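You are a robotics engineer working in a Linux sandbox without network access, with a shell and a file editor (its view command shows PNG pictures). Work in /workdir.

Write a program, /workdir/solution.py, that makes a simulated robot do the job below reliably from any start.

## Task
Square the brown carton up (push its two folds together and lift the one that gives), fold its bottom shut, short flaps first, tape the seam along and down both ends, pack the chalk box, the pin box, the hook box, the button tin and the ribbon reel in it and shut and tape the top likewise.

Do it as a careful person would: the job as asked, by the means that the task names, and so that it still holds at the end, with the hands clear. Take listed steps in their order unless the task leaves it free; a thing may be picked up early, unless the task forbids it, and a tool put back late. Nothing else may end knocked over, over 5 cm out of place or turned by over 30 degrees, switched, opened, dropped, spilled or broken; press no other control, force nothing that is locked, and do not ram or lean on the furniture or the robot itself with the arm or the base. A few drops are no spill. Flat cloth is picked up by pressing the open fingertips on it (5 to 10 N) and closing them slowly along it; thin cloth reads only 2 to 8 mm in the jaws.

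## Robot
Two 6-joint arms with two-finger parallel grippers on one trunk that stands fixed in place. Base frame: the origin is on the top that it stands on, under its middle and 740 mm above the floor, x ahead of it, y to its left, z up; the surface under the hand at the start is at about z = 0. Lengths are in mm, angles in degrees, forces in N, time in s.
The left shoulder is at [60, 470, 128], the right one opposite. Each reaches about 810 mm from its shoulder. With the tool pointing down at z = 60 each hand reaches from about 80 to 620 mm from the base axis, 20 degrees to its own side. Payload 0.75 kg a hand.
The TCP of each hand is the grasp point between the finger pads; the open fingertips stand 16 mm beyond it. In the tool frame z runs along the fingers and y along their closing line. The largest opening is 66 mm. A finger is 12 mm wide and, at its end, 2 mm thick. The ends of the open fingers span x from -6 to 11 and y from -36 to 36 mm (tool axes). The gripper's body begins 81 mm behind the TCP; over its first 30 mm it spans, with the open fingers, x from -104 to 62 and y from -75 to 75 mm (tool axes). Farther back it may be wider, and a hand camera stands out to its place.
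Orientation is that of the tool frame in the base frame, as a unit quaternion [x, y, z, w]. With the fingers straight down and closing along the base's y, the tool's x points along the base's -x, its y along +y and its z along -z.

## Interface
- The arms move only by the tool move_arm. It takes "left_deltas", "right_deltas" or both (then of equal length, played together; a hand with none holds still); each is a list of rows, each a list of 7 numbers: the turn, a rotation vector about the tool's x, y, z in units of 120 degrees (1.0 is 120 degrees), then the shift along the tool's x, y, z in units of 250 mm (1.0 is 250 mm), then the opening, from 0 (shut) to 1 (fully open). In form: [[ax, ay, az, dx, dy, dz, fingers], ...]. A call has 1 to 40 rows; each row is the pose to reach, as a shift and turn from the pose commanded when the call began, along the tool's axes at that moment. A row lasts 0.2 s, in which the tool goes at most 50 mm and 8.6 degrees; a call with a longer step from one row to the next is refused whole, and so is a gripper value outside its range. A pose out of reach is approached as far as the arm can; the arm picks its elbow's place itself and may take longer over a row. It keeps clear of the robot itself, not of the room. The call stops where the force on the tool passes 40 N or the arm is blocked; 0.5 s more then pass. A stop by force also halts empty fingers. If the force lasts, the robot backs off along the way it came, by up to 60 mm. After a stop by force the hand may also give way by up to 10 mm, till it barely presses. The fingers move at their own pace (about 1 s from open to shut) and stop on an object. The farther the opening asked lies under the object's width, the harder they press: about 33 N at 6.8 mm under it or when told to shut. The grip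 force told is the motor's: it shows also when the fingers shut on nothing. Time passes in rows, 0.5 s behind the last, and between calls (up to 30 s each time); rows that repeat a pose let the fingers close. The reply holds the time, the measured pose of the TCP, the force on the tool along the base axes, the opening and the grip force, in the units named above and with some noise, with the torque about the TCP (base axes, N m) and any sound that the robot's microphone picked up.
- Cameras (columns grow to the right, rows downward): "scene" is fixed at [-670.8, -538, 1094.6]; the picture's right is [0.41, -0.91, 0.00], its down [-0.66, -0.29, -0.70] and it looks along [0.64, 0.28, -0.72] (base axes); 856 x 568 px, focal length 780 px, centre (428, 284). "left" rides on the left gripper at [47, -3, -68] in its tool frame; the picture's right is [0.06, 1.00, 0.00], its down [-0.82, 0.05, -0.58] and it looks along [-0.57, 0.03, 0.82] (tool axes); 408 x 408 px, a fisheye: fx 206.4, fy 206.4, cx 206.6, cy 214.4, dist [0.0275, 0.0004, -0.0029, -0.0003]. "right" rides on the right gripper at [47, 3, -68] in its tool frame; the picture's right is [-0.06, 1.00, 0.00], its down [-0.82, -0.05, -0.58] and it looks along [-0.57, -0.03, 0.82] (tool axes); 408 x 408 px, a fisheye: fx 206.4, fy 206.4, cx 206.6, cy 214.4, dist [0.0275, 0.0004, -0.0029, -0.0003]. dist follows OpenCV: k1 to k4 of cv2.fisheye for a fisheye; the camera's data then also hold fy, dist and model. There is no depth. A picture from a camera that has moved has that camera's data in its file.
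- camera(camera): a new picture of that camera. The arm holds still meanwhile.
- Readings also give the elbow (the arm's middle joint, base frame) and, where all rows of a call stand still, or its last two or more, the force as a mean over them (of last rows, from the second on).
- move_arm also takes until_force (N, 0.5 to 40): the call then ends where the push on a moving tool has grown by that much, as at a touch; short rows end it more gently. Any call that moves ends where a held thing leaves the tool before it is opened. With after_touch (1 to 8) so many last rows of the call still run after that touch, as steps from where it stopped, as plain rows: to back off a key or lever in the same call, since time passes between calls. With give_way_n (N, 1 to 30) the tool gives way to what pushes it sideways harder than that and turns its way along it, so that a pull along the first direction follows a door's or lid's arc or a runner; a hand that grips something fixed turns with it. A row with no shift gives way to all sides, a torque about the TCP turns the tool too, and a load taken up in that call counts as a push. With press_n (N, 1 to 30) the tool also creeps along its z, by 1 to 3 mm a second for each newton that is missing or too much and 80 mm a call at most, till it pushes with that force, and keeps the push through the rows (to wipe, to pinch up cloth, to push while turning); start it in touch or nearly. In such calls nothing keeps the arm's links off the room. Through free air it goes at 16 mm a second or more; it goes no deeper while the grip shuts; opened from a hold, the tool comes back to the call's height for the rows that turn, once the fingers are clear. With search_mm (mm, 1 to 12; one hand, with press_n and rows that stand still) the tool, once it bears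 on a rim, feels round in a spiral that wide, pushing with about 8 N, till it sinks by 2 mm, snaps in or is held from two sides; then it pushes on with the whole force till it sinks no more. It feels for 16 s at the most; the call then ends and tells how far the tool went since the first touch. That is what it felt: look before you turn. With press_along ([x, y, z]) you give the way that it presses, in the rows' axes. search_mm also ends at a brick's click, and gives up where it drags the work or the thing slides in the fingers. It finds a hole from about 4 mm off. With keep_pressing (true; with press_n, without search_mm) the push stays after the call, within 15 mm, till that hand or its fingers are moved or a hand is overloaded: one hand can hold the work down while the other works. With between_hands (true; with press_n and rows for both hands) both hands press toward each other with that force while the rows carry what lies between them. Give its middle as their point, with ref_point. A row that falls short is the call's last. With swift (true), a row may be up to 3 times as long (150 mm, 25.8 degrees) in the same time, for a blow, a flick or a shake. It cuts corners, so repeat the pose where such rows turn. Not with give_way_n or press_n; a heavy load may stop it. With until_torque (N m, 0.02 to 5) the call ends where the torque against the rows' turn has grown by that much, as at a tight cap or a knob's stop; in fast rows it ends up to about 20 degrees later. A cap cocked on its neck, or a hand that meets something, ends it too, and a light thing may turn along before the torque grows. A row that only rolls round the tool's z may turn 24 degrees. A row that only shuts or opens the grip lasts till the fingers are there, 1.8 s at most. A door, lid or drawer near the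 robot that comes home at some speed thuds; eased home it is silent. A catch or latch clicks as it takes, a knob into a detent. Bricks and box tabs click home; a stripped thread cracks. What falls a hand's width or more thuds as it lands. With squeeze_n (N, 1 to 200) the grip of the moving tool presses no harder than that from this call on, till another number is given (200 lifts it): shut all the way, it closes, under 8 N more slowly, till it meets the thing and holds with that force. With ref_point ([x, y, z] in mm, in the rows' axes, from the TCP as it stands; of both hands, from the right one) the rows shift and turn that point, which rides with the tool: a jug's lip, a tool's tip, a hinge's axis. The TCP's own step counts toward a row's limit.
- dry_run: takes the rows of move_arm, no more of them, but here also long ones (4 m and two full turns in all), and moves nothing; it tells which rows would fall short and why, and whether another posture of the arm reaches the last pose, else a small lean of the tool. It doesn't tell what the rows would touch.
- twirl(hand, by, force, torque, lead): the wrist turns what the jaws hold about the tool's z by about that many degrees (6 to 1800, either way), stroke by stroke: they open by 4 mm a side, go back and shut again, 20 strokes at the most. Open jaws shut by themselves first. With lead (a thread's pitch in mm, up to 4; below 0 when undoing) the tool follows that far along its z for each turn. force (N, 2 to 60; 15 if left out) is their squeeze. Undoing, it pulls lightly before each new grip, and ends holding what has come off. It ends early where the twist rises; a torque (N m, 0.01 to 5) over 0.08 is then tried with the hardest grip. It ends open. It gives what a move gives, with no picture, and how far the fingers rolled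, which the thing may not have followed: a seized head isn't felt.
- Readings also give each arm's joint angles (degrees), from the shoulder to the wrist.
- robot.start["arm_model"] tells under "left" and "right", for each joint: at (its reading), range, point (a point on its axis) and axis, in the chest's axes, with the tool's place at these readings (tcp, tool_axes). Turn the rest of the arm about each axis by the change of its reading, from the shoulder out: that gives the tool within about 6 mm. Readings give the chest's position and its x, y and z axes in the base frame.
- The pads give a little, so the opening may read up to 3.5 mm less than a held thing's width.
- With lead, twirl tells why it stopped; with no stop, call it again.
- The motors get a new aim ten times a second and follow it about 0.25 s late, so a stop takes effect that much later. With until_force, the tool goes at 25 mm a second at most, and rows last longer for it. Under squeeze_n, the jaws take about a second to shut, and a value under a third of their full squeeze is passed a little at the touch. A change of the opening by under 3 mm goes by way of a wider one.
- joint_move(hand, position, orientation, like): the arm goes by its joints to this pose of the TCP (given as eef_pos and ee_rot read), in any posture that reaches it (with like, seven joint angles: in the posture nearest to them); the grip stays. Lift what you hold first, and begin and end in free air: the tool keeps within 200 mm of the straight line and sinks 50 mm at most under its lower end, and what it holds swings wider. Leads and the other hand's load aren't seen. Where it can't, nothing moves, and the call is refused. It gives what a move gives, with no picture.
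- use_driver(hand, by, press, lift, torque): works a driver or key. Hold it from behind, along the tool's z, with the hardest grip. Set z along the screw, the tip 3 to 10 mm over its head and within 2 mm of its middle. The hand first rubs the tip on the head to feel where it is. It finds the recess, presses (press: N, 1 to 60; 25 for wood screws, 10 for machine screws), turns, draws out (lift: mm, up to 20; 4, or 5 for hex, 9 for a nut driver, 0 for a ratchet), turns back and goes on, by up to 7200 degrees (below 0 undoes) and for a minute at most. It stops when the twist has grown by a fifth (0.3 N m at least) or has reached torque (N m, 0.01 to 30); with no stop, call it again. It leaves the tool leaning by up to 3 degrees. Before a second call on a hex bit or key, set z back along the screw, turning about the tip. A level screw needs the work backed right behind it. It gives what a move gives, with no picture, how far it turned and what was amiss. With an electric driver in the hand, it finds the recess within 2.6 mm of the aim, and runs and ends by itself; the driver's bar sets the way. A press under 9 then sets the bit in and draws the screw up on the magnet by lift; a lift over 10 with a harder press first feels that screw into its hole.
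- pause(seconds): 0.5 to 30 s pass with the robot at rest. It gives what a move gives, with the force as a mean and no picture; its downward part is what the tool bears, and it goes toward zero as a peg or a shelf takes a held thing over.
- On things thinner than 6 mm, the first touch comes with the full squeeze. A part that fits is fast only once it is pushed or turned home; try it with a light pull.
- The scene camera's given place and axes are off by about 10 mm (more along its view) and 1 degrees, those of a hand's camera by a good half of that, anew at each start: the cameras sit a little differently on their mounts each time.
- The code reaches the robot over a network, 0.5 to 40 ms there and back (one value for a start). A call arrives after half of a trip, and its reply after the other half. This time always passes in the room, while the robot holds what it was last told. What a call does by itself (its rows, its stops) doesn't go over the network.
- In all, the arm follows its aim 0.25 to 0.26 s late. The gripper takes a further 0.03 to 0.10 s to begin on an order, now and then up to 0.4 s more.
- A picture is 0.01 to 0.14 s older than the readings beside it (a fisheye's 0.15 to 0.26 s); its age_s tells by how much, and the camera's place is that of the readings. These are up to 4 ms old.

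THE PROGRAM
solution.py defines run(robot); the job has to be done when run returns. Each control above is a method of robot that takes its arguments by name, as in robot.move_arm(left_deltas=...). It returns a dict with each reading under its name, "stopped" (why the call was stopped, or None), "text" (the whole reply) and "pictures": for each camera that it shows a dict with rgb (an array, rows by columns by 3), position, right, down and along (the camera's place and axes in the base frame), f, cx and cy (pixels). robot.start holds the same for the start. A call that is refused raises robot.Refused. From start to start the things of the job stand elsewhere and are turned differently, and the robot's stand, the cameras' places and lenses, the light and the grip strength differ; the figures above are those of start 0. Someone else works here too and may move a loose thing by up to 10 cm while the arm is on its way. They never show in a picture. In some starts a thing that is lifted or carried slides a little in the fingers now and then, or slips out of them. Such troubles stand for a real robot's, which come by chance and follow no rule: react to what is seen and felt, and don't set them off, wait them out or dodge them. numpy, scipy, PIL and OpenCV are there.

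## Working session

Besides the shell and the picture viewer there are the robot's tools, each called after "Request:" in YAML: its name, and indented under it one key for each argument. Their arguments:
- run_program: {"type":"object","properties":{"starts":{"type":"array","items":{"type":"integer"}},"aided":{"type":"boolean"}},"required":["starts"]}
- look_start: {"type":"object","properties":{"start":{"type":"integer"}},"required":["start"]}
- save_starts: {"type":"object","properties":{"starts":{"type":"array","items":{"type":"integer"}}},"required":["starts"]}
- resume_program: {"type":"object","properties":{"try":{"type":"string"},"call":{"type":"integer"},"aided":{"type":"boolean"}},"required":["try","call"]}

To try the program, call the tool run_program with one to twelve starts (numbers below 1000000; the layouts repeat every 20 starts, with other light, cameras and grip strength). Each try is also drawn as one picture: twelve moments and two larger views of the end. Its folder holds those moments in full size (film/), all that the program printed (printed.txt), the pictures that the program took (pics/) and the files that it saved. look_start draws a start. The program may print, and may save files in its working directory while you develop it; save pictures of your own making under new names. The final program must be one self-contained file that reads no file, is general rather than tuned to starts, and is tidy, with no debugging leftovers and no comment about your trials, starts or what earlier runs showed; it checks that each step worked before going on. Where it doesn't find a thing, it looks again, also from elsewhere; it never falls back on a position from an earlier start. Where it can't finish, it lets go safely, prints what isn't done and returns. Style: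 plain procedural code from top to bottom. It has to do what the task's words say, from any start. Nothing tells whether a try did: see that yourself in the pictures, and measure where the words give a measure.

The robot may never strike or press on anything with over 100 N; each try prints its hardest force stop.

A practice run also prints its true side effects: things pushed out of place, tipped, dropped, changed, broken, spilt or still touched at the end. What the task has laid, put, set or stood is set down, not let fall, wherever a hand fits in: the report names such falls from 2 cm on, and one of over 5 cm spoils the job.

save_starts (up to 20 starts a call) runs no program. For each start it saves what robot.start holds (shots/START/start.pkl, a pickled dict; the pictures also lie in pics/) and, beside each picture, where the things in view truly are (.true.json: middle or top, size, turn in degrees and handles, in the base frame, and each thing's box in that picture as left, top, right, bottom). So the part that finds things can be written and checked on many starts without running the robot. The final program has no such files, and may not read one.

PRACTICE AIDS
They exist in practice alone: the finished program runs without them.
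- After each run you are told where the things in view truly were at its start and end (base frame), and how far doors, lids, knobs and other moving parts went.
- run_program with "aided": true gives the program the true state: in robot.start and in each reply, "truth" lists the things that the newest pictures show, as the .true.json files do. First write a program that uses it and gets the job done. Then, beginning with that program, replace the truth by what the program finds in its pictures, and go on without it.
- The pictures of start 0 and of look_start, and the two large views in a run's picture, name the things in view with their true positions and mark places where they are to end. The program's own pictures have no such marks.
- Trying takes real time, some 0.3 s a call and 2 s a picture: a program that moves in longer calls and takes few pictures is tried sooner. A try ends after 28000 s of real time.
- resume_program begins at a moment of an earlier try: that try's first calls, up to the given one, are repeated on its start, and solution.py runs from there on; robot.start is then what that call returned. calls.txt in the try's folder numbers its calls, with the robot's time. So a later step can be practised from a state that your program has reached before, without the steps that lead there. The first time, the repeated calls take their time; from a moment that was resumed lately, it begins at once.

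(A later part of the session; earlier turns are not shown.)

```bash
cd /workdir; cat src/p1.py
```

```text
"""Squares the brown carton up, tapes its bottom, packs the five trimmings and tapes its top.

Lengths are in mm, angles in degrees, forces in N. A Pose is a point and a rotation matrix in the base frame.
For the carton, a runs along the seam (away from the robot) and b across it (to the left).
"""
import re
from collections import namedtuple
from contextlib import suppress
from itertools import combinations
from types import SimpleNamespace

import cv2
import numpy as np
from scipy.spatial.transform import Rotation

X, Y, Z = np.eye(3)
LEFT, RIGHT = 'left', 'right'
Pose = namedtuple('Pose', 'p R')
rig = SimpleNamespace()  # the robot, its last reading, its errors, and what each hand was last told


class Trouble(Exception):
    """A step did not work."""


# ---------------------------------------------------------------- geometry

def sin(angle):
    return np.sin(np.radians(angle))


def cos(angle):
    return np.cos(np.radians(angle))


def tan(angle):
    return np.tan(np.radians(angle))


def unit(vector):
    return np.asarray(vector, float) / np.linalg.norm(vector)


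def level(vector):
    return np.array([vector[0], vector[1], 0.])


def heading(vector):
    return np.degrees(np.arctan2(vector[1], vector[0]))


def wrapped(angle, period=360):
    return (angle + period / 2) % period - period / 2


def turn_by(vector):
    return cv2.Rodrigues(np.radians(vector))[0]


def turn(axis, angle):
    return turn_by(unit(axis) * angle)


def turn_vector(R):
    return np.degrees(Rotation.from_matrix(R).as_rotvec())


def placed(x, y, yaw):
    return Pose(np.array([x, y, 0.]), turn(Z, yaw))


def yaw_of(pose):
    return heading(pose.R[:, 0])


def alike(pose, other):
    """A pose turned by half turns so that it lies as the other does."""
    return placed(*pose.p[:2], yaw_of(other) + wrapped(yaw_of(pose) - yaw_of(other), 180))


def local(pose, x=0., y=0., z=0.):
    return pose.p + pose.R @ [x, y, z]


def shifted(pose, shift):
    return Pose(pose.p + shift, pose.R)


def chained(first, *others):
    """Each pose taken in the frame of the one before."""
    for pose in others:
        first = Pose(local(first, *pose.p), first.R @ pose.R)
    return first


def inverse(pose):
    return Pose(-pose.R.T @ pose.p, pose.R.T)


def between(start, end, share):
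    return Pose(start.p + (end.p - start.p) * share, start.R @ turn_by(turn_vector(start.R.T @ end.R) * share))


def apart(one, other):
    """Distance and angle between two poses."""
    return np.linalg.norm(one.p - other.p), np.linalg.norm(turn_vector(one.R.T @ other.R))


def pointing(fingers, camera_side):
    """Tool orientation with the fingers along one direction and the camera towards another."""
    z = unit(fingers)
    x = unit(camera_side - z * (camera_side @ z))
    return np.column_stack([x, np.cross(z, x), z])


def slanted(toward, angle, camera_side):
    """Fingers down, but slanted by an angle towards a level direction."""
    return pointing(unit(toward) * sin(angle) - Z * cos(angle), camera_side)


def tips_at(point, R):
    return Pose(point - R[:, 2] * 16, R)


DOWN = pointing(-Z, -X)

# ---------------------------------------------------------------- the arms

SHOULDER = {LEFT: np.array([60., 470., 128.]), RIGHT: np.array([60., -470., 128.])}
MIRROR = {LEFT: -1, RIGHT: 1}
UPPER_ARM, FOREARM, HAND_LENGTH = np.array([60., 0., 300.]), 300., 199.7
JOINT_MIN = np.array([-175., -104., 2., -175., -105., -175.])
JOINT_MAX = np.array([175., 70., 178., 175., 126., 175.])
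HAND_CORNERS = np.array([(-104, y, -81) for y in (-21, 21)] + [(62, y, -53) for y in (-15, 15)]
                        + [(x, y, z) for x in (-18, 18) for y in (-75, 75) for z in (-81, -111)], float)
FULL_OPENING = 66.
PARKED = Pose(np.array([260., 220., 300.]), DOWN)  # for the left hand
PAST_SHOULDER = Pose(np.array([335., -470., 390.]), slanted(X, 12, -X))  # clear of the leaflet, and the held gun of the arm


def joints_for(hand, pose):
    """The six joint angles for a tool pose; those of a stretched arm if it is too far."""
    wrist = pose.p - pose.R[:, 2] * HAND_LENGTH - SHOULDER[hand]
    upper = np.linalg.norm(UPPER_ARM)
    span = min(np.linalg.norm(wrist), upper + FOREARM - 0.01)
    azimuth, polar = heading(wrist), np.degrees(np.arccos(unit(wrist)[2]))
    at_shoulder = np.degrees(np.arccos((upper ** 2 + span ** 2 - FOREARM ** 2) / (2 * upper * span)))
    at_wrist = np.degrees(np.arccos((FOREARM ** 2 + span ** 2 - upper ** 2) / (2 * FOREARM * span)))
    lift = polar - at_shoulder - np.degrees(np.arctan2(UPPER_ARM[0], UPPER_ARM[2]))
    M = (turn(Z, azimuth) @ turn(Y, polar + at_wrist)).T @ pose.R
    side = MIRROR[hand]
    return np.array([side * azimuth, lift, polar + at_wrist - lift, side * heading(M[:, 2]),
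                     np.degrees(np.arccos(np.clip(M[2, 2], -1, 1))), side * heading([-M[2, 0], M[2, 1]])])


def pose_for(hand, q):
    side = MIRROR[hand]
    upper = turn(Z, side * q[0]) @ turn(Y, q[1])
    fore = upper @ turn(Y, q[2])
    R = fore @ turn(Z, side * q[3]) @ turn(Y, q[4]) @ turn(Z, side * q[5])
    return Pose(SHOULDER[hand] + upper @ UPPER_ARM + fore[:, 2] * FOREARM + R[:, 2] * HAND_LENGTH, R)


def joint_room(hand, pose):
    """Degrees left to the nearest joint limit, to a stretched arm, or till the left upper arm leans back to the wall."""
    q = joints_for(hand, pose)
    return min((q - JOINT_MIN).min(), (JOINT_MAX - q).min(), q[2] - 25, q[1] + 18 if hand == LEFT else np.inf)


def base_room(hand, pose):
    """How much nearer to the arm's own base the hand may come."""
    return np.linalg.norm((pose.p + HAND_CORNERS @ pose.R.T - SHOULDER[hand])[:, :2], axis=1).min() - 112


def softness(hand, point):
    """Millimetres that the arm gives upwards for each newton."""
    return np.clip((np.linalg.norm(level(point - SHOULDER[hand])) - 90) / 330, 0.2, 1.2)


def bent(hand, pose, offsets):
    """Where the tool gets to from a pose if the joints turn on by these angles."""
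    q = joints_for(hand, pose)
    old, new = pose_for(hand, q), pose_for(hand, q + offsets)
    return Pose(pose.p + new.p - old.p, new.R)


def pose_of(hand):
    """Where the tool truly is: its reading, corrected for the joints' errors."""
    read = Pose(np.array(rig.reading[hand + '_eef_pos'], float), Rotation.from_quat(rig.reading[hand + '_ee_rot']).as_matrix())
    return bent(hand, read, rig.error[hand][:6])


def tips_of(hand):
    return local(pose_of(hand), z=16)


def force_on(hand):
    return np.array(rig.reading[hand + '_contact_force'], float)


def width_of(hand):
    return rig.reading[hand + '_width']


def camera_pose(shot):
    axes = np.column_stack([shot['right'], shot['down'], shot['along']])
    return Pose(np.array(shot['position'], float), Rotation.from_matrix(axes).as_matrix())


def connect(robot):
    rig.robot, rig.reading = robot, robot.start
    rig.error = {hand: np.zeros(12) for hand in SHOULDER}  # of the six joints, then of the camera's turn and place
    rig.aim = {hand: pose_of(hand) for hand in SHOULDER}
    rig.opening = {hand: FULL_OPENING for hand in SHOULDER}
    rig.mount, rig.heard = {}, []
    rig.taken = {}  # for a hand that carries something, the pose in which it took it
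    rig.gun_home = None  # that pose for the tape gun when it was first taken
    for hand, tool in rig.aim.items():
        camera = camera_pose(robot.start['pictures'][hand])
        rig.mount[hand] = Pose(tool.R.T @ (camera.p - tool.p), tool.R.T @ camera.R)


def listen(reply):
    """Tape rips as it is laid, and snaps where a strip ends."""
    rig.heard += re.findall(r'\b(?:rip|snap)\b', ' '.join(re.findall(r'^heard(.*)', reply['text'], re.MULTILINE)))


def rows_for(hand, path):
    (p0, R0), *told = [bent(hand, pose, -rig.error[hand][:6]) for pose in [rig.aim[hand]] + path]
    opening = min(1., rig.opening[hand] / FULL_OPENING)
    return [[*map(float, turn_vector(R0.T @ R) / 120), *map(float, R0.T @ (p - p0) / 250), float(opening)] for p, R in told]


def play(paths, hold=0, may_stop=False, **options):
    """Sends one pose a row to each hand. Tells whether it ran to its end; an unforeseen stop is Trouble.

    After a stop both arms aim at where they stand. A row that is just out of reach ends a call, and the next one goes on."""
    count = max(len(path) for path in paths.values()) + hold
    paths = {hand: (path + path[-1:] * count)[:count] for hand, path in paths.items()}
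    while all(paths.values()):
        lead_in = in_steps({hand: [rig.aim[hand], path[0]] for hand, path in paths.items()}, 45, 8)
        paths = {hand: lead_in[hand] + path[1:] for hand, path in paths.items()}
        rig.reading = rig.robot.move_arm(**{hand + '_deltas': rows_for(hand, path[:40]) for hand, path in paths.items()}, **options)
        stopped, text = rig.reading['stopped'], rig.reading['text']
        listen(rig.reading)
        short = re.search(r'(\w+) hand out of reach.*?row (\d+).*?short by ([\d.]+)', text)
        played = int(short[2]) if short else 40
        for hand, path in paths.items():
            rig.aim[hand], paths[hand] = path[:played][-1], path[played:]
        if stopped:
            rig.aim = {hand: pose_of(hand) for hand in SHOULDER}
            slipped = re.search(r'(\w+) hand\): the held thing left', stopped)
            if slipped and rig.taken.pop(slipped[1], None) and not may_stop:
                raise Trouble(f'a thing has slipped from the {slipped[1]} hand')
        elif short:
            hand, gap = short[1], float(short[3])
            rig.aim[hand] = between(rig.aim[hand], pose_of(hand), gap / max(gap, apart(rig.aim[hand], pose_of(hand))[0], 1))
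            stopped = 'a place is out of reach' if gap > 6 else None
        if stopped and (may_stop or 'until_force' in options):
            return False
        if stopped:
            raise Trouble(stopped)
    return True


def in_steps(ways, mm, deg):
    """Divides the hands' ways, each a list of poses, into common steps of at most mm and deg."""
    paths = {hand: [] for hand in ways}
    for leg in range(min(len(way) for way in ways.values()) - 1):
        lengths = np.array([apart(way[leg], way[leg + 1]) for way in ways.values()])
        count = max(1, int(np.ceil((lengths / [mm, deg]).max())))
        for hand, way in ways.items():
            paths[hand] += [between(way[leg], way[leg + 1], (row + 1) / count) for row in range(count)]
    return paths


def move(left=None, right=None, mm=30., deg=7., **options):
    """Straight lines through a pose or a list of poses for each hand."""
    ways = {hand: [rig.aim[hand]] + (goal if isinstance(goal, list) else [goal])
            for hand, goal in ((LEFT, left), (RIGHT, right)) if goal is not None}
    return play(in_steps(ways, mm, deg), **options)


def joint_path(hand, start, goal):
    first, last = joints_for(hand, start), joints_for(hand, goal)
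    if last[2] < 13:
        raise Trouble('a place is out of reach')
    fine = [start] + [pose_for(hand, q) for q in np.linspace(first, last, 21)[1:]]
    count = int(np.ceil(20 * (np.array([apart(*pair) for pair in zip(fine, fine[1:])]) / [40, 7.5]).max())) + 1
    return [pose_for(hand, q) for q in np.linspace(first, last, count + 1)[1:]]


def swing(left=None, right=None, **options):
    """Goes by the joints, so that the wrist never meets its limit. The right hand passes its shoulder high up."""
    paths = {}
    if left is not None:
        paths[LEFT] = joint_path(LEFT, rig.aim[LEFT], left)
    if right is not None:
        stops = [rig.aim[RIGHT], right]
        if (stops[0].p[1] - PAST_SHOULDER.p[1]) * (right.p[1] - PAST_SHOULDER.p[1]) < -2500:
            stops.insert(1, PAST_SHOULDER)
        paths[RIGHT] = [pose for leg in zip(stops, stops[1:]) for pose in joint_path(RIGHT, *leg)]
    return play(paths, **options)


def nudge(hand, shift, **options):
    return move(**{hand: shifted(rig.aim[hand], shift)}, **options)


def settle(*hands):
    """Takes up what the soft joints lag behind their aim."""
    goals = {hand: rig.aim[hand] for hand in hands}
    rig.aim.update({hand: pose_of(hand) for hand in hands})
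    move(**goals, hold=1)


def follow(left, right, deg=7.):
    """Both hands go step by step, aiming beyond each pose by as much as a load holds the soft arm back.

    Each waits for the other if that lags. Tells whether they have come through without being caught."""
    lead = np.zeros((2, 3))
    for poses in zip(*in_steps({LEFT: [rig.aim[LEFT]] + left, RIGHT: [rig.aim[RIGHT]] + right}, 12, deg).values()):
        for _ in range(3):
            move(*map(shifted, poses, lead), mm=10)
            if max(np.linalg.norm(force_on(hand)) for hand in (LEFT, RIGHT)) > 20:
                return False
            lag = np.array([pose.p - pose_of(hand).p for hand, pose in zip((LEFT, RIGHT), poses)])
            lead += 0.6 * lag
            lead /= np.maximum(1, np.linalg.norm(lead, axis=1, keepdims=True) / 22)
            if np.ptp(np.linalg.norm(lag, axis=1)) < 5:
                break
    return True


def touch(hand, height):
    """Feels down for what should stop the tool at a height, and once more if it stops early. Returns how much higher it is."""
    goal = Pose(level(rig.aim[hand].p), rig.aim[hand].R)
    for _ in range(2):
        move(**{hand: goal}, mm=min(5, 5 * softness(hand, goal.p + Z * height)), until_force=4)
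        rig.aim[hand] = Pose(rig.aim[hand].p, goal.R)
        if pose_of(hand).p[2] < height + 8:
            break
    return pose_of(hand).p[2] - height


def press_down(hand, force):
    """Lowers a hand that is at most a little above something till it bears on it, without shoving it aside."""
    start = tips_of(hand)
    for _ in range(9):
        missing, drift = force - force_on(hand)[2], level(tips_of(hand) - start)
        if missing < 1 and np.linalg.norm(drift) < 2.5:
            return
        nudge(hand, -drift - Z * np.clip(missing * 0.6, 3, 7) * (missing > 0), mm=7)


def set_jaws(hand, opening, **options):
    rig.opening[hand] = opening
    play({hand: [rig.aim[hand]]}, hold=5, **options)


def wait(seconds):
    rig.reading = rig.robot.pause(seconds=seconds)


def take_hold(hand, name, width, force):
    """Shuts the jaws on a thing that is to be carried."""
    set_jaws(hand, 0, squeeze_n=force)
    if not -6 < width_of(hand) - width < 8:
        raise Trouble(f'the hand has not got the {name}')
    rig.taken[hand] = Pose(pose_of(hand).p, rig.aim[hand].R)


def put_back(hand):
    grasp = rig.taken[hand]
    swing(**{hand: shifted(grasp, Z * 190)})
    move(**{hand: shifted(grasp, Z * 70)}, hold=1)
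    settle(hand)
    move(**{hand: grasp}, mm=8, hold=1, may_stop=True, squeeze_n=18)
    rig.taken.pop(hand, None)
    settle(hand)
    set_jaws(hand, min(FULL_OPENING, width_of(hand) + 32))
    nudge(hand, Z * 120)


def withdraw(hands=(LEFT, RIGHT)):
    """Frees the hands and lifts them, away from the camera pole. What they carry goes back where it lay."""
    rig.taken = {hand: grasp for hand, grasp in rig.taken.items() if width_of(hand) > 12}
    for hand in hands:
        rig.aim[hand] = pose_of(hand)
        if hand not in rig.taken:
            rig.opening[hand] = min(FULL_OPENING, width_of(hand) + 14)
    play({hand: [rig.aim[hand]] for hand in hands}, hold=3, may_stop=True)
    for hand in hands:
        nudge(hand, Z * np.clip(250 - rig.aim[hand].p[2], 110 if hand in rig.taken else 20, 200), mm=20, may_stop=True)
        if hand == LEFT:
            swing(left=PARKED, may_stop=True)
        else:
            nudge(RIGHT, -Y * np.clip(200 + rig.aim[RIGHT].p[1], 0, 100), mm=20, may_stop=True)
        if hand in rig.taken:
            put_back(hand)


def tried(step, *arguments, hands=(LEFT, RIGHT)):
    """Returns a step's result, or else True. After Trouble it withdraws the hands and returns None."""
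    try:
        return step(*arguments) or True
    except Trouble as trouble:
        print(f'Setback: {trouble}.')
        withdraw(hands)
        return None


def retried(step, *arguments, hands=(LEFT, RIGHT)):
    """Gives a step that begins with a look three tries."""
    return tried(step, *arguments, hands=hands) or tried(step, *arguments, hands=hands) or step(*arguments)
```

```bash
cd /workdir; cat dev/c1.py; cat dev/mk.sh; cat dev/l.sh; ls runs | tail -30; grep -n "def moved" -A22 src/p2.py; grep -n "def see_goods" -A45 src/p2.py
```

```text
import sys; sys.path.insert(0,'/workdir/dev')
import chk,numpy as np,inspect
from lay import truth,R2
def setup(s,DROOP=38,**over):
    g=chk.load('src/p1.py','src/p2.py','src/p3.py'); g.update(over); f=chk.Fake(); f.force={'left':[0,0,14],'right':[0,0,12]}; g['connect'](f); Pose=g['Pose']; placed=g['placed']; Z=g['Z']
    f.dry_run=lambda **k:{'text':''}
    T=truth(s); W=type('W',(),{})()
    if 'trimmings board' in T: b=T['trimmings board']; W.board=placed(*b['centre'][:2],b['yaw'])
    else:
        yaw=T['chalk box']['yaw']; P=np.array([T[n]['centre'][:2] for n in g['ITEMS']])@R2(yaw); W.board=placed(*(R2(yaw)@((P.max(0)+P.min(0))/2)),yaw)
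    W.rel={n:Pose(W.board.R.T@(np.array(T[n]['centre'][:2]+[12])-W.board.p),W.board.R.T@g['turn'](Z,T[n]['yaw'])) for n in g['ITEMS']}
    t=T['brown carton inside']; W.sleeve=placed(*(np.array(t['top'][:2])+R2(t['yaw'])@[0,40]),t['yaw']); W.angle=2
    t=T.get('red tape gun',dict(handles=[[60,-680]],yaw=0)); W.gun=placed(*t['handles'][0][:2],t['yaw'])
    Fit=g['Fit']; g['look']=lambda h:None; g['arm_errors']=lambda v:(g['rig'].error,np.ones(2000,bool))
    g['fit_board']=lambda *a:Fit(W.board,[],1)
    g['fit_item']=lambda v,n,near,reach:Fit(Pose(W.board.p+W.board.R@W.rel[n].p,W.board.R@W.rel[n].R),[],1) if reach>20 else Fit(near,[],1)
    g['fit_sleeve']=lambda v,near,r,s,angles:Fit(near,[89],1) if angles[0]>50 else Fit(W.sleeve,[2],1)
    g['fit_carton']=lambda v,near,r,s,m,fl,*a:Fit(near,np.r_[0,fl],1); g['fit_gun']=lambda *a:Fit(W.gun,[],1); g['flap_angle']=lambda v,fit,m,k:fit.values[k+1]
    def wrap(name,after=None,before=None):
        fn=g[name]
        def w(*a,**k):
            old=f.label; f.label=name+(':'+a[0] if name in('pick','place') else '')+('^' if getattr(W,'top',0) and 'p' != name[0] else '')
            if before: before(*a)
            r=fn(*a,**k); f.label=old
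            if after: after(*a)
            return r
        g[name]=w
    def dragged(hand,spot,side,way,*_):
        if hand=='left': W.board=way[-1]; W.slides=getattr(W,'slides',0)+1
        elif spot[2]>30: W.gun=way[-1]
        else: W.sleeve=way[-1]
    wrap('slide',dragged); wrap('drag',lambda w,f_:setattr(W,'sleeve',g['SQUARING']) if len(w)==2 else 0); wrap('pick',lambda n,*a:W.rel.pop(n))
    k=np.radians(DROOP); ah=np.array([np.cos(k),0,np.sin(k)]); Rg=np.column_stack([ah,[0,-1,0],np.cross(ah,[0,-1,0])])
    g['fit_grip']=lambda *a:Fit(Pose(Rg@[-50,0,-29],Rg),[],1)
    def th(hand,*a):
        g['set_jaws'](hand,0); g['rig'].taken[hand]=g['rig'].aim[hand]; f.g[hand]=22
        if hand=='right': f.extra.update(right=(chk.GUN-[50,0,0])@Rg.T)
    g['take_hold']=th; wrap('take_gun'); wrap('put_back',lambda *a:f.extra.clear())
    li=g['lies_in']; g['sample']=lambda *a:np.ones(99); g['painted']=g['project']=lambda *a:0; wrap('lies_in')
    wrap('turn_over',lambda *a:setattr(W,'top',1))
    def sq(u,st,force):
        g['move'](right=g['shifted'](g['rig'].aim['right'],-u*32)); return True
    g['lift_fold']=lambda f:g['nudge']('right',Z*40) or True
    g['press_down']=lambda h,f:g['nudge'](h,-Z*5)
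    def touch(h,z):
        g['move'](**{h:Pose(g['level'](g['rig'].aim[h].p)+Z*z,g['rig'].aim[h].R)},mm=5); return 0
    g['touch']=touch; ts=g['tape_seam']; g['tape_seam']=lambda *a:ts(*a) or True
    g['squeeze_folds']=sq; f.snap=True; g['see_taped']=lambda near,m,hands=('left','right'):(g['look_at_carton'](m,hands)(near,0) and near,True)
    for n in 'calibrate see_goods see_sleeve see_carton see_gun open_sleeve overbend push_past_pole stand_on_top fold_short_flaps spread_long_flaps bring_to_work fold_long_flaps hold_long_flaps tape_seam slide_carton place'.split(): wrap(n)
    return g,f,W
if __name__=='__main__':
    g,f,W=setup(*map(int,sys.argv[1:]))
    try: g['run'](f)
    finally: chk.report(f,True); print(f.calls,f.rep()['time_s'],W.slides)
#!/bin/bash
# usage: dev/mk.sh [trial file]
cd /workdir; cat src/p1.py src/p2.py src/p3.py dev/w.py $1 > solution.py; python3 -m py_compile solution.py && echo built
#!/bin/bash
# l.sh run first last [width]
awk -v a=$2 -v b=$3 '($1>=a && $1<=b) || ($1==">>" && p){print} {if($1!=">>")p=($1>=a&&$1<=b)}' runs/$1/log.txt | sed 's/STOP stopped in row.*hand): the force on the tool/STOP/; s/ yaw / y/; s/\.0 / /g' | grep -v ' cam ' | cut -c1-${4:-170}
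076_start147
076_start148
076_start156
076_start157
076_start172
076_start174
077_start192
077_start193
077_start194
077_start195
077_start196
077_start197
077_start198
077_start199
077_start204
077_start205
077_start206
077_start207
078_start200
078_start201
078_start202
078_start203
078_start205
078_start206
078_start208
078_start209
078_start210
078_start211
078_start213
078_start219
475:def moved(view, items):
476-    """Those of the items that a picture clearly shows elsewhere, with their new poses."""
477-    fits = {name: fit_item([view], name, item, 100) for name, item in items.items()}
478-    return {name: fit.pose for name, fit in fits.items() if fit.match > 0.55 and apart(fit.pose, items[name])[0] > 15
479-            and fit.match > refine_item([view], name, items[name]).match + 0.2}
480-
481-
482-def see_goods(near, names, sure=True):
483-    """The board, and the named items on or beside it."""
484-    found, views = see('board', look_down_on, fit_board, near, sure)
485-    board, items = alike(found.pose, near), {}
486-    for name in names:
487-        found = item_fitter(name, board)(views, board, 240)
488-        items[name] = found.pose if found.match > 0.5 else see_item(name, found.pose if found.match > 0.3 else board, board)
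489-    return board, items
490-
491-
492-def see_sleeve(near, angles, sure=True):
493-    """The lying carton, and the angle to which it is open."""
494-    def take(place, aside):
495-        spot = local(place, 60, 0, 70 * sin(angles[0]))
496-        return look_from(right=viewpoint(RIGHT, spot, 310, 0, aside, -X))
497-
482:def see_goods(near, names, sure=True):
483-    """The board, and the named items on or beside it."""
484-    found, views = see('board', look_down_on, fit_board, near, sure)
485-    board, items = alike(found.pose, near), {}
486-    for name in names:
487-        found = item_fitter(name, board)(views, board, 240)
488-        items[name] = found.pose if found.match > 0.5 else see_item(name, found.pose if found.match > 0.3 else board, board)
489-    return board, items
490-
491-
492-def see_sleeve(near, angles, sure=True):
493-    """The lying carton, and the angle to which it is open."""
494-    def take(place, aside):
495-        spot = local(place, 60, 0, 70 * sin(angles[0]))
496-        return look_from(right=viewpoint(RIGHT, spot, 310, 0, aside, -X))
497-
498-    found, _ = see('carton', take, lambda *where: fit_sleeve(*where, angles), near, sure)
499-    return found.pose, found.values[0]
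500-
501-
502-def look_at_carton(middle, hands):
503-    def take(place, aside):
504-        return look_from(**{hand: viewpoint(hand, local(place, z=middle + 40), 280, 30, aside + 10) for hand in hands})
505-    return take
506-
507-
508-def see_carton(near, middle, flaps, hands=(LEFT, RIGHT)):
509-    """The standing carton, and the angles of its flaps, which need not be the expected ones."""
510-    def fit(*where):
511-        expected = fit_carton(*where, middle, flaps)
512-        others = [fit_carton(*where, middle, state) for state in FLAP_STATES if expected.match < 0.55]
513-        return max([expected] + others, key=lambda one: one.match)
514-
515-    found, views = see('carton', look_at_carton(middle, hands), fit, near)
516-    in_sight = 4 if found.values[2] < 40 else 2
517-    return found.pose, np.array([flap_angle(views, found, middle, flap) for flap in range(in_sight)] + list(SHUT[in_sight:]))
518-
519-
520-def see_taped(near, middle, hands=(LEFT, RIGHT)):
521-    """The shut carton, and whether tape shows all along its seam, in a fuller colour than the flaps beside it."""
522-    def shape(shear):
523-        walls = carton_shape(middle, shear, *SHUT)[::2]
524-        return walls + oblong(-113, 113, 78, middle + LID - 2) + oblong(-113, 113, 24, middle + LID - 1)
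525-
526-    def fit(views, *where):
527-        return refine(views, shape, BROWN, search(views, shape(0), BROWN, *where), [0], [4])
```

```bash
cd /workdir; cat runs/078_start210/printed.txt | tail -12; echo; cat runs/078_start200/printed.txt | tail -12; ls runs/078_start200; grep -nE '>> ' runs/078_start200/log.txt | sed -n '1,400p' | grep -nE 'pack_item|pick|PRINT|moved|!' | tail -30 | cut -c1-200
```

```text
calls.pkl
calls.txt
film
film.png
fits.pkl
log.txt
pics
pics.pkl
printed.txt
rig.pkl
solution.py
165:750:>> !585 pick:ribbon stopped in row 6 (left hand): the held thing left the tool; the commanded pose is now the measured one heard: thud
166:751:>> PRINT 585 Setback: a thing has slipped from the left hand.
174:776:>> PRINT 602 Setback: an item has been moved.
183:809:>> !626 pick:ribbon None heard: thud
184:811:>> !627 see_carton stopped in row 4 (left hand): the held thing left the tool; the commanded pose is now the measured one 
185:812:>> PRINT 627 Stopped: a thing has slipped from the left hand. Not done: packing it, shutting and taping its top, sliding the board back to its place, putting the tape gun back.
```

```bash
cd /workdir; cat dev/w.py | head -120
```

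```text
# ================================================================ DEV WRAPPER
import pickle, traceback
DEV = SimpleNamespace(label=[], calls=[], pics=[], truth={}, seen={}, n=0, log=open('log.txt', 'w'), scene=1, fits=[], fix=0, taped=False)
_STD=('time_s','left_eef','left_ee_','left_con','left_ft','left_wid','left_grip','left_joint','left_elb','right_eef','right_ee_','right_con','right_ft','right_wid','right_grip','right_joint','right_elb','chest','left_mean','right_mean','stops so far','stopped in','left joints','right joints')
MP={'brown carton':('centre',(0,0,-77)),'brown carton back wall':('centre',(0,0,77)),'brown carton left wall':('centre',(-112,0,0)),'brown carton right wall':('centre',(112,0,0))}
for _e,_s in (('top',1),('bottom',-1)):
    for _n,_p in (('front',(0,45.5,-77)),('back',(0,45.5,77)),('left',(-112,41.5,0)),('right',(112,41.5,0))): MP[f'brown carton {_n} {_e} flap']=('pivot',(_p[0],_p[1]*_s,_p[2]))
def _I(v): return ','.join(str(int(round(x))) for x in v)
def cpose(T):
    A=[];B=[]
    for n,(k,p) in MP.items():
        if n in T and k in T[n]: A.append(p); B.append(T[n][k])
    A=np.array(A,float);B=np.array(B,float); R=Rotation.align_vectors(B-B.mean(0),A-A.mean(0))[0].as_matrix()
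    return B.mean(0)-R@A.mean(0),R
def cstate(T):
    s=' '.join(f"{n[13]}{n.split()[-2][0].upper() if 'flap' in n else 'W'}={t['now']:.0f}" for n,t in sorted(T.items()) if 'now' in t and n[13:] not in('back wall','right wall') and abs(t['now'])>3 or n=='brown carton left wall')
    w=T.get('brown carton left wall',{}).get('now',0)
    try:
        if abs(w-90)<12:
            c,R=cpose(T); s=f"c {_I(c)} yaw {wrapped(heading(R[:,0]),180):.0f} v {_I(R[:,1]*100)} "+s
        elif 'brown carton inside' in T:
            t=T['brown carton inside']; s=f"in {_I(t['top'])} yaw {t['yaw']} "+s
    except Exception: pass
    return s
def say(*a):
    s=' '.join(str(x) for x in a); DEV.log.write('>> '+s+'\n')
import builtins
def print(*a): say('PRINT',DEV.n,*a); DEV.log.flush()
class Spy:
    def __init__(s, robot): s.r=robot; s.start=robot.start; s.Refused=robot.Refused
    def __getattr__(s, name):
        fn=getattr(s.r,name)
        def w(**k):
            r=fn(**k); DEV.n+=1; T={t['name']:t for t in r.get('truth',[])}; lab='/'.join(DEV.label)
            if name=='dry_run': DEV.log.write(f"{DEV.n} {lab} dry {r['text'][:200]}\n"); return r
            DEV.truth=T
            if name=='camera':
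                DEV.seen.update(T); DEV.pics.append(dict(n=DEV.n,label=lab,cam=k['camera'],pic=r['pictures'][k['camera']],truth=T,read={a:b for a,b in rig.reading.items() if a not in('pictures','truth','text')}))
                DEV.log.write(f"{DEV.n} {lab} cam {k['camera']} {cstate(T)} {[l for l in r['text'].splitlines() if 'heard' in l] or ''}\n")
                return r
            e=' // '.join(l for l in r['text'].split('\n') if not l.startswith(_STD))
            hs=''
            for h in (LEFT,RIGHT):
                if h+'_deltas' in k or name=='pause':
                    p=bent(h,Pose(np.array(r[h+'_eef_pos']),Rotation.from_quat(r[h+'_ee_rot']).as_matrix()),rig.error[h][:6]).p; hs+=f" {h[0]} {_I(p)} e {_I(p-rig.aim[h].p)} F {_I(r[h+'_contact_force'])} w{r[h+'_width']:.0f} |"
            if 'slide_board' in lab and 'trimmings board' in T: hs+=f" B {_I(T['trimmings board']['centre'][:2])} {T['trimmings board']['yaw']:.0f}"
            DEV.log.write(f"{DEV.n} {DEV.label[-1] if DEV.label else ''} t{r['time_s']:.0f}{hs} {cstate(T)} {'STOP '+r['stopped'][:60] if r['stopped'] else ''} {e[:160]}\n"); DEV.log.flush()
            if (r['stopped'] and 'until_force' not in k) or 'reach' in e or 'leant' in e or 'thud' in e: say(f'!{DEV.n}',lab,r['stopped'],e[:250])
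            DEV.calls.append(dict(n=DEV.n,label=lab,aim={h:tuple(v) for h,v in rig.aim.items()},opening=dict(rig.opening),taken={h:tuple(v) for h,v in rig.taken.items()},home=rig.gun_home and tuple(rig.gun_home),read={a:b for a,b in r.items() if a!='pictures'}))
            return r
        return w
def scene(tag=''):
    """a scene picture, which also makes the truth list full"""
    if DEV.scene: DEV.label.append('scene'+tag); rig.robot.camera(camera='scene'); DEV.label.pop()
def tsleeve(T):
    N=lambda n:T.get('brown carton '+n)
    w=N('left wall')['now'] if N('left wall') else 180-N('back wall')['now'] if N('back wall') else N('right wall')['now']
    if N('inside'): t=N('inside'); P=placed(*t['top'][:2],t['yaw']); return shifted(P,P.R[:,1]*40),w
    t=N('back wall'); P=placed(*t['centre'][:2],heading(t['axis'])+90)
    if P.R[1,0]>0: P=placed(*P.p[:2],yaw_of(P)+180)
    return shifted(P,-P.R[:,0]*150*cos(w)),w
def tcarton(T):
    c,R=cpose(T); P=alike(placed(c[0],c[1],heading(R[:,0])),WORK); end='bottom' if c[2]>90 else 'top'
    ang={}
    for n in('front','back','left','right'):
        t=T.get(f'brown carton {n} {end} flap'); loc=P.R.T@R@np.array(MP[f'brown carton {n} top flap'][1])*[1,1,0]
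        key=('left' if loc[1]>0 else 'right') if n in('front','back') else ('far' if loc[0]>0 else 'near')
        ang[key]=t['now'] if t else np.nan
    return P,np.array([ang[k] for k in('left','right','far','near')])
def tthing(T,name):
    if name=='board': t=T['trimmings board']; return placed(*t['centre'][:2],t['yaw'])
    if name=='tape gun': t=T['red tape gun']; return placed(*t['handles'][0][:2],t['yaw'])
    t=T[name]; return shifted(placed(*t['centre'][:2],t['yaw']),Z*round(t['foot_top_z'][0]/12)*12)
def gun_now(T,b):
    t=T['red tape gun']; H=np.array(t['handles'][0]); e=unit(np.array(t['centre'])-H); y=unit(np.cross(-b,e)); k=np.arctan2(17,94)
    Xg=e*np.cos(k)-y*np.sin(k); Yg=e*np.sin(k)+y*np.cos(k); return H+236*Xg-34*Yg,Xg
#ENDHELP
def end_views(box, middle):
    """The far end as the left hand sees it, and the near end as the right one does."""
    far = Pose(local(box, 185, 95, middle + 90), slanted(-Y, 10, unit(Y + 0.5 * X)))
    near = Pose(local(box, -225, -85, middle + 90), slanted(Y, 10, -unit(Y + 0.5 * X)))
    swing(left=shifted(far, Z * 90 - X * 40 + Y * 40), right=shifted(near, Z * 90 + X * 60 - Y * 50))
    views = look_from(left=far, right=near)
    swing(left=shifted(far, Z * 90 - X * 40 + Y * 40), right=shifted(near, Z * 90 + X * 60 - Y * 50))
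    return views
def seen_now(n):
    T=dict(DEV.truth)
    for e in DEV.pics[-n:]: T.update(e['truth'])
    return T
def note(*a): DEV.log.write('>> '+' '.join(str(x) for x in a)+'\n')
def _err(P,Q,rnd=False): return np.r_[(P.p-Q.p)[:2],0 if rnd else wrapped(yaw_of(P)-yaw_of(Q),180)]
_see=see
def see(name,take,fit,near,sure=True):
    n0=len(DEV.pics); DEV.fits.append(dict(name=name,call=DEV.n,n0=n0,near=tuple(near),sure=sure,label='/'.join(DEV.label)))
    try: f,views=_see(name,take,fit,near,sure)
    except Trouble:
        if not DEV.fix or not rig.robot.start.get('truth'): raise
        say('  NOT SEEN',name); f,views=Fit(Pose(near.p+X*999,near.R),np.zeros(5),0),take(near,0)
    DEV.fits[-1].update(n1=len(DEV.pics),nv=len(views),fit=(tuple(f.pose),f.values,f.match))
    try:
        T=seen_now(len(views)); tv=[]
        if name!='carton': P=tthing(T,name)
        elif 'see_sleeve' in DEV.label: P,w=tsleeve(T); tv=[w]
        else: P,ang=tcarton(T); tv=np.r_[T.get('brown carton left wall',{'now':90})['now']-90,ang]
        e=_err(f.pose,P,name in ITEMS and ITEMS[name].round); bad=np.linalg.norm(e[:2])>(18 if name=='tape gun' else 11) or abs(e[2])>5
        (say if bad else note)(f"  {DEV.n} see {name} err {_I(e)} m{f.match:.2f} pics {len(DEV.pics)-n0} val {_I(f.values)} true {' '.join(f'{x:.0f}' for x in tv)}"+' BAD'*int(bad))
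        if bad and DEV.fix: f=Fit(P if name=='tape gun' or 'see_sleeve' in DEV.label else alike(P,near),np.nan_to_num(tv),1)
    except Exception as x: note('  no truth',name,f'm{f.match:.2f}',repr(x))
    return f,views
_fit_item=fit_item
def fit_item(views,name,near,reach):
    f=_fit_item(views,name,near,reach)
    try:
        P=tthing(seen_now(len(views)),name); e=_err(f.pose,P,ITEMS[name].round); bad=(np.linalg.norm(e[:2])>9 or abs(e[2])>6)
        (say if bad and f.match>0.5 else note)(f"  {DEV.n} item {name} err {_I(e)} m{f.match:.2f}"+' BAD'*int(bad))
    except Exception: pass
    return f
_fit_grip=fit_grip
def fit_grip(view,tool):
```

```bash
cd /workdir; sed -n 735,812p runs/078_start200/log.txt | sed 's/ c [-0-9,]* yaw.*LW=[0-9]*//; s/ c [-0-9,]* yaw.*//' | cut -c1-150; cat runs/078_start200/calls.txt | tail -3
```

```text
>>   574 see ribbon reel err 7,-4,0 m0.78 pics 2 val  true 
575 pick:ribbon t946 l 242,194,197 e 20,-43,-25 F -2,2,-1 w66 | in 190,-12,8 yaw 14.0 bB=90 fB=90 fT=-57 rB=90  
576 pick:ribbon t948 l 161,250,78 e -84,65,-122 F 1,-4,-1 w66 |
577 pick:ribbon t949 l 157,250,79 e -3,0,2 F -2,1,0 w66 |
578 pick:ribbon cam left
>>   578 item ribbon reel err 6,-5,0 m0.45
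>>   578 item pin box err 9,-15,-3 m0.42 BAD
>>   578 item ribbon reel err 6,-5,0 m0.45
579 pick:ribbon t950 l 161,247,68 e 2,-1,-13 F 1,-1,2 w66 |
580 pick:ribbon t951 l 159,248,66 e -2,1,-2 F 0,0,2 w66 |
581 pick:ribbon t955 l 158,249,31 e -1,1,-35 F -1,1,-1 w66 |
582 pick:ribbon t956 l 157,250,32 e -1,1,0 F 0,-1,-2 w66 |
583 pick:ribbon t958 l 156,251,32 e -2,1,-2 F 1,0,0 w55 |
584 pick:ribbon t959 l 155,252,75 e -3,3,40 F -1,0,-3 w55 |
585 pick:ribbon t961 l 245,187,202 e 87,-62,122 F 1,0,1 w15 | in 190,-12,8 yaw 14.0 bB=90 fB=90 fT=-57 rB=90 STOP stopped in row 6 (left hand): the he
>> !585 pick:ribbon stopped in row 6 (left hand): the held thing left the tool; the commanded pose is now the measured one heard: thud
>> PRINT 585 Setback: a thing has slipped from the left hand.
586 withdraw t963 l 245,187,202 e 0,0,0 F 0,0,0 w29 | r 232,-400,282 e 0,0,0 F 0,0,0 w66 | in 190,-12,8 yaw 14.0 bB=90 fB=90 fT=-57 rB=90  
587 withdraw t964 l 246,187,247 e 1,0,45 F -1,1,-1 w29 | in 190,-12,8 yaw 14.0 bT=-60 fB=90 fT=-57 rB=90  
588 withdraw t970 l 262,218,298 e 17,31,48 F 1,-2,2 w29 | in 190,-12,8 yaw 14.0 bT=-60 fT=-57  
589 withdraw t971 r 231,-401,301 e -1,-1,18 F -2,0,-2 w66 | in 190,-12,8 yaw 14.0 bT=-60 fB=90 fT=-57  
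590 withdraw t971 r 231,-401,302 e -1,-1,0 F -2,-1,-3 w66 | in 190,-12,8 yaw 14.0 bT=-60 fB=90 fT=-57  
591 see_goods t974 l 236,216,295 e -24,-4,-5 F -1,2,-2 w66 | in 190,-12,8 yaw 14.0 bT=-60 fB=90 fT=-57 rB=90  
592 see_goods cam left in 190,-12,8 yaw 14.0 bT=-60 fB=90 fT=-57 rB=90 
593 see_goods t977 l 285,279,289 e 50,65,-6 F 3,-1,2 w66 | in 190,-12,8 yaw 14.0 bT=-60 fT=-57 rB=90  
594 see_goods cam left in 190,-12,8 yaw 14.0 bT=-60 fT=-57 rB=90 
>>   594 see board err 8,-4,-1 m0.91 pics 2 val  true 
>>   594 item ribbon reel err 7,-3,0 m0.77
>>   594 item pin box err 8,-5,-1 m0.79
595 see_item:ribbon t981 l 237,177,231 e -47,-103,-58 F 0,0,1 w66 |
596 see_item:ribbon cam left
597 see_item:ribbon t984 l 269,236,223 e 31,61,-6 F 3,-2,1 w66 | in 190,-12,8 yaw 14.0 bT=-60 fB=90 fT=-57 rB=90  
598 see_item:ribbon cam left in 190,-12,8 yaw 14.0 bT=-60 fB=90 fT=-57 rB=90 
>>   598 item ribbon reel err 7,-4,0 m0.77
>>   598 see ribbon reel err 7,-4,0 m0.77 pics 2 val  true 
599 pick:ribbon t986 l 247,186,203 e -21,-51,-21 F 0,1,2 w66 | in 190,-12,8 yaw 14.0 bB=90 fB=90 fT=-57 rB=90  
600 pick:ribbon t988 l 224,208,86 e -21,23,-114 F 1,-1,1 w66 | in 190,-12,8 yaw 14.0 bB=90 fB=90 fT=-57 lB=90 rB=90  
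601 pick:ribbon t988 l 222,209,81 e -1,1,-4 F 0,-1,1 w66 | in 190,-12,8 yaw 14.0 bB=90 fB=90 fT=-57 lB=90 rB=90  
602 pick:ribbon cam left in 190,-12,8 yaw 14.0 bB=90 fB=90 fT=-57 lB=90 rB=90 
>>   602 item ribbon reel err 7,-4,0 m0.61
>>   602 item pin box err -90,-2,-2 m0.22 BAD
>> PRINT 602 Setback: an item has been moved.
603 withdraw t990 l 222,210,81 e 0,0,0 F 1,-1,2 w66 | r 232,-401,304 e 0,0,0 F 0,0,0 w66 | in 190,-12,8 yaw 14.0 bB=90 fB=90 fT=-57 lB=90 rB=90  
604 withdraw t992 l 221,211,240 e -1,2,159 F 0,1,-2 w66 | in 190,-12,8 yaw 14.0 bT=-60 fB=90 fT=-57 rB=90  
605 withdraw t997 l 259,222,294 e 37,13,44 F -2,2,-2 w66 | in 190,-12,8 yaw 14.0 bT=-60 fB=90 fT=-57  
606 withdraw t998 r 231,-402,322 e -1,-1,18 F -1,0,-3 w66 | in 190,-12,8 yaw 14.0 bT=-60 fB=90 fT=-57  
607 withdraw t998 r 230,-402,323 e -1,-1,-1 F -1,0,-2 w66 | in 190,-12,8 yaw 14.0 bT=-60 fB=90 fT=-57  
608 see_goods t1001 l 235,216,291 e -25,-4,-9 F -2,2,-2 w66 | in 190,-12,8 yaw 14.0 bT=-60 fB=90 fT=-57 rB=90  
609 see_goods cam left in 190,-12,8 yaw 14.0 bT=-60 fB=90 fT=-57 rB=90 
610 see_goods t1004 l 285,279,284 e 50,66,-12 F 3,-1,1 w66 | in 190,-12,8 yaw 14.0 bT=-60 fT=-57 rB=90  
611 see_goods cam left in 190,-12,8 yaw 14.0 bT=-60 fT=-57 rB=90 
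>>   611 see board err 8,-3,-1 m0.88 pics 2 val  true 
>>   611 item ribbon reel err 7,-3,0 m0.78
>>   611 item pin box err 8,-4,-1 m0.81
612 see_item:ribbon t1008 l 223,224,223 e -61,-55,-66 F 0,0,2 w66 |
613 see_item:ribbon cam left
614 see_item:ribbon t1012 l 260,273,216 e 35,48,-8 F 2,-2,1 w66 | in 190,-12,8 yaw 14.0 bT=-60 fB=90 fT=-57 rB=90  
615 see_item:ribbon cam left in 190,-12,8 yaw 14.0 bT=-60 fB=90 fT=-57 rB=90 
>>   615 item ribbon reel err 7,-4,0 m0.74
>>   615 see ribbon reel err 7,-4,0 m0.74 pics 2 val  true 
616 pick:ribbon t1014 l 243,190,195 e -18,-82,-26 F -2,2,-1 w66 | in 190,-12,8 yaw 14.0 bB=90 fB=90 fT=-57 rB=90  
617 pick:ribbon t1016 l 194,271,76 e -51,86,-124 F 2,-1,0 w66 | in 190,-12,8 yaw 14.0 bB=90 fB=90 fT=-57 lB=90 rB=90  
618 pick:ribbon t1017 l 196,271,81 e 2,0,5 F 2,-2,-1 w66 | in 190,-12,8 yaw 14.0 bB=90 fB=90 fT=-57 lB=90 rB=90  
619 pick:ribbon cam left in 190,-12,8 yaw 14.0 bB=90 fB=90 fT=-57 lB=90 rB=90 
>>   619 item ribbon reel err 7,-4,0 m0.52
>>   619 item pin box err 7,-4,-1 m0.84
>>   619 item ribbon reel err 7,-4,0 m0.52
620 pick:ribbon t1018 l 196,272,70 e 0,0,-11 F 0,-1,2 w66 | in 190,-12,8 yaw 14.0 bB=90 fB=90 fT=-57 lB=90 rB=90  
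621 pick:ribbon t1019 l 195,272,64 e -1,1,-6 F 0,2,1 w66 | in 190,-12,8 yaw 14.0 bB=90 fB=90 fT=-57 lB=90 rB=90  
622 pick:ribbon t1023 l 196,272,32 e 0,0,-34 F 0,0,0 w66 | in 190,-12,8 yaw 14.0 bB=90 fB=90 fT=-57 lB=90 rB=90 STOP stopped in row 18 (left hand): th
623 pick:ribbon t1024 l 195,272,32 e -1,1,0 F 2,-2,-2 w66 | in 190,-12,8 yaw 14.0 bB=90 fB=90 fT=-57 lB=90 rB=90  
624 pick:ribbon t1026 l 194,274,32 e -2,2,-2 F 1,-1,0 w54 | in 190,-12,8 yaw 14.0 bB=90 fB=90 fT=-57 lB=90 rB=90  
625 pick:ribbon t1027 l 191,276,76 e -5,5,41 F 0,0,-2 w54 |
626 pick:ribbon t1029 l 246,189,202 e 50,-83,123 F -2,3,-1 w55 | in 190,-12,8 yaw 14.0 bB=90 fB=90 fT=-57 rB=90  heard: thud
>> !626 pick:ribbon None heard: thud
627 see_carton t1030 r 241,-374,322 e 9,28,-3 F 1,0,1 w66 | in 190,-12,8 yaw 14.0 bB=90 fB=90 fT=-57 rB=90 STOP stopped in row 4 (left hand): the held
>> !627 see_carton stopped in row 4 (left hand): the held thing left the tool; the commanded pose is now the measured one 
>> PRINT 627 Stopped: a thing has slipped from the left hand. Not done: packing it, shutting and taping its top, sliding the board back to its place, 
630 1038.2 s move_arm
631 1038.9 s move_arm
632 1039.6 s move_arm
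```

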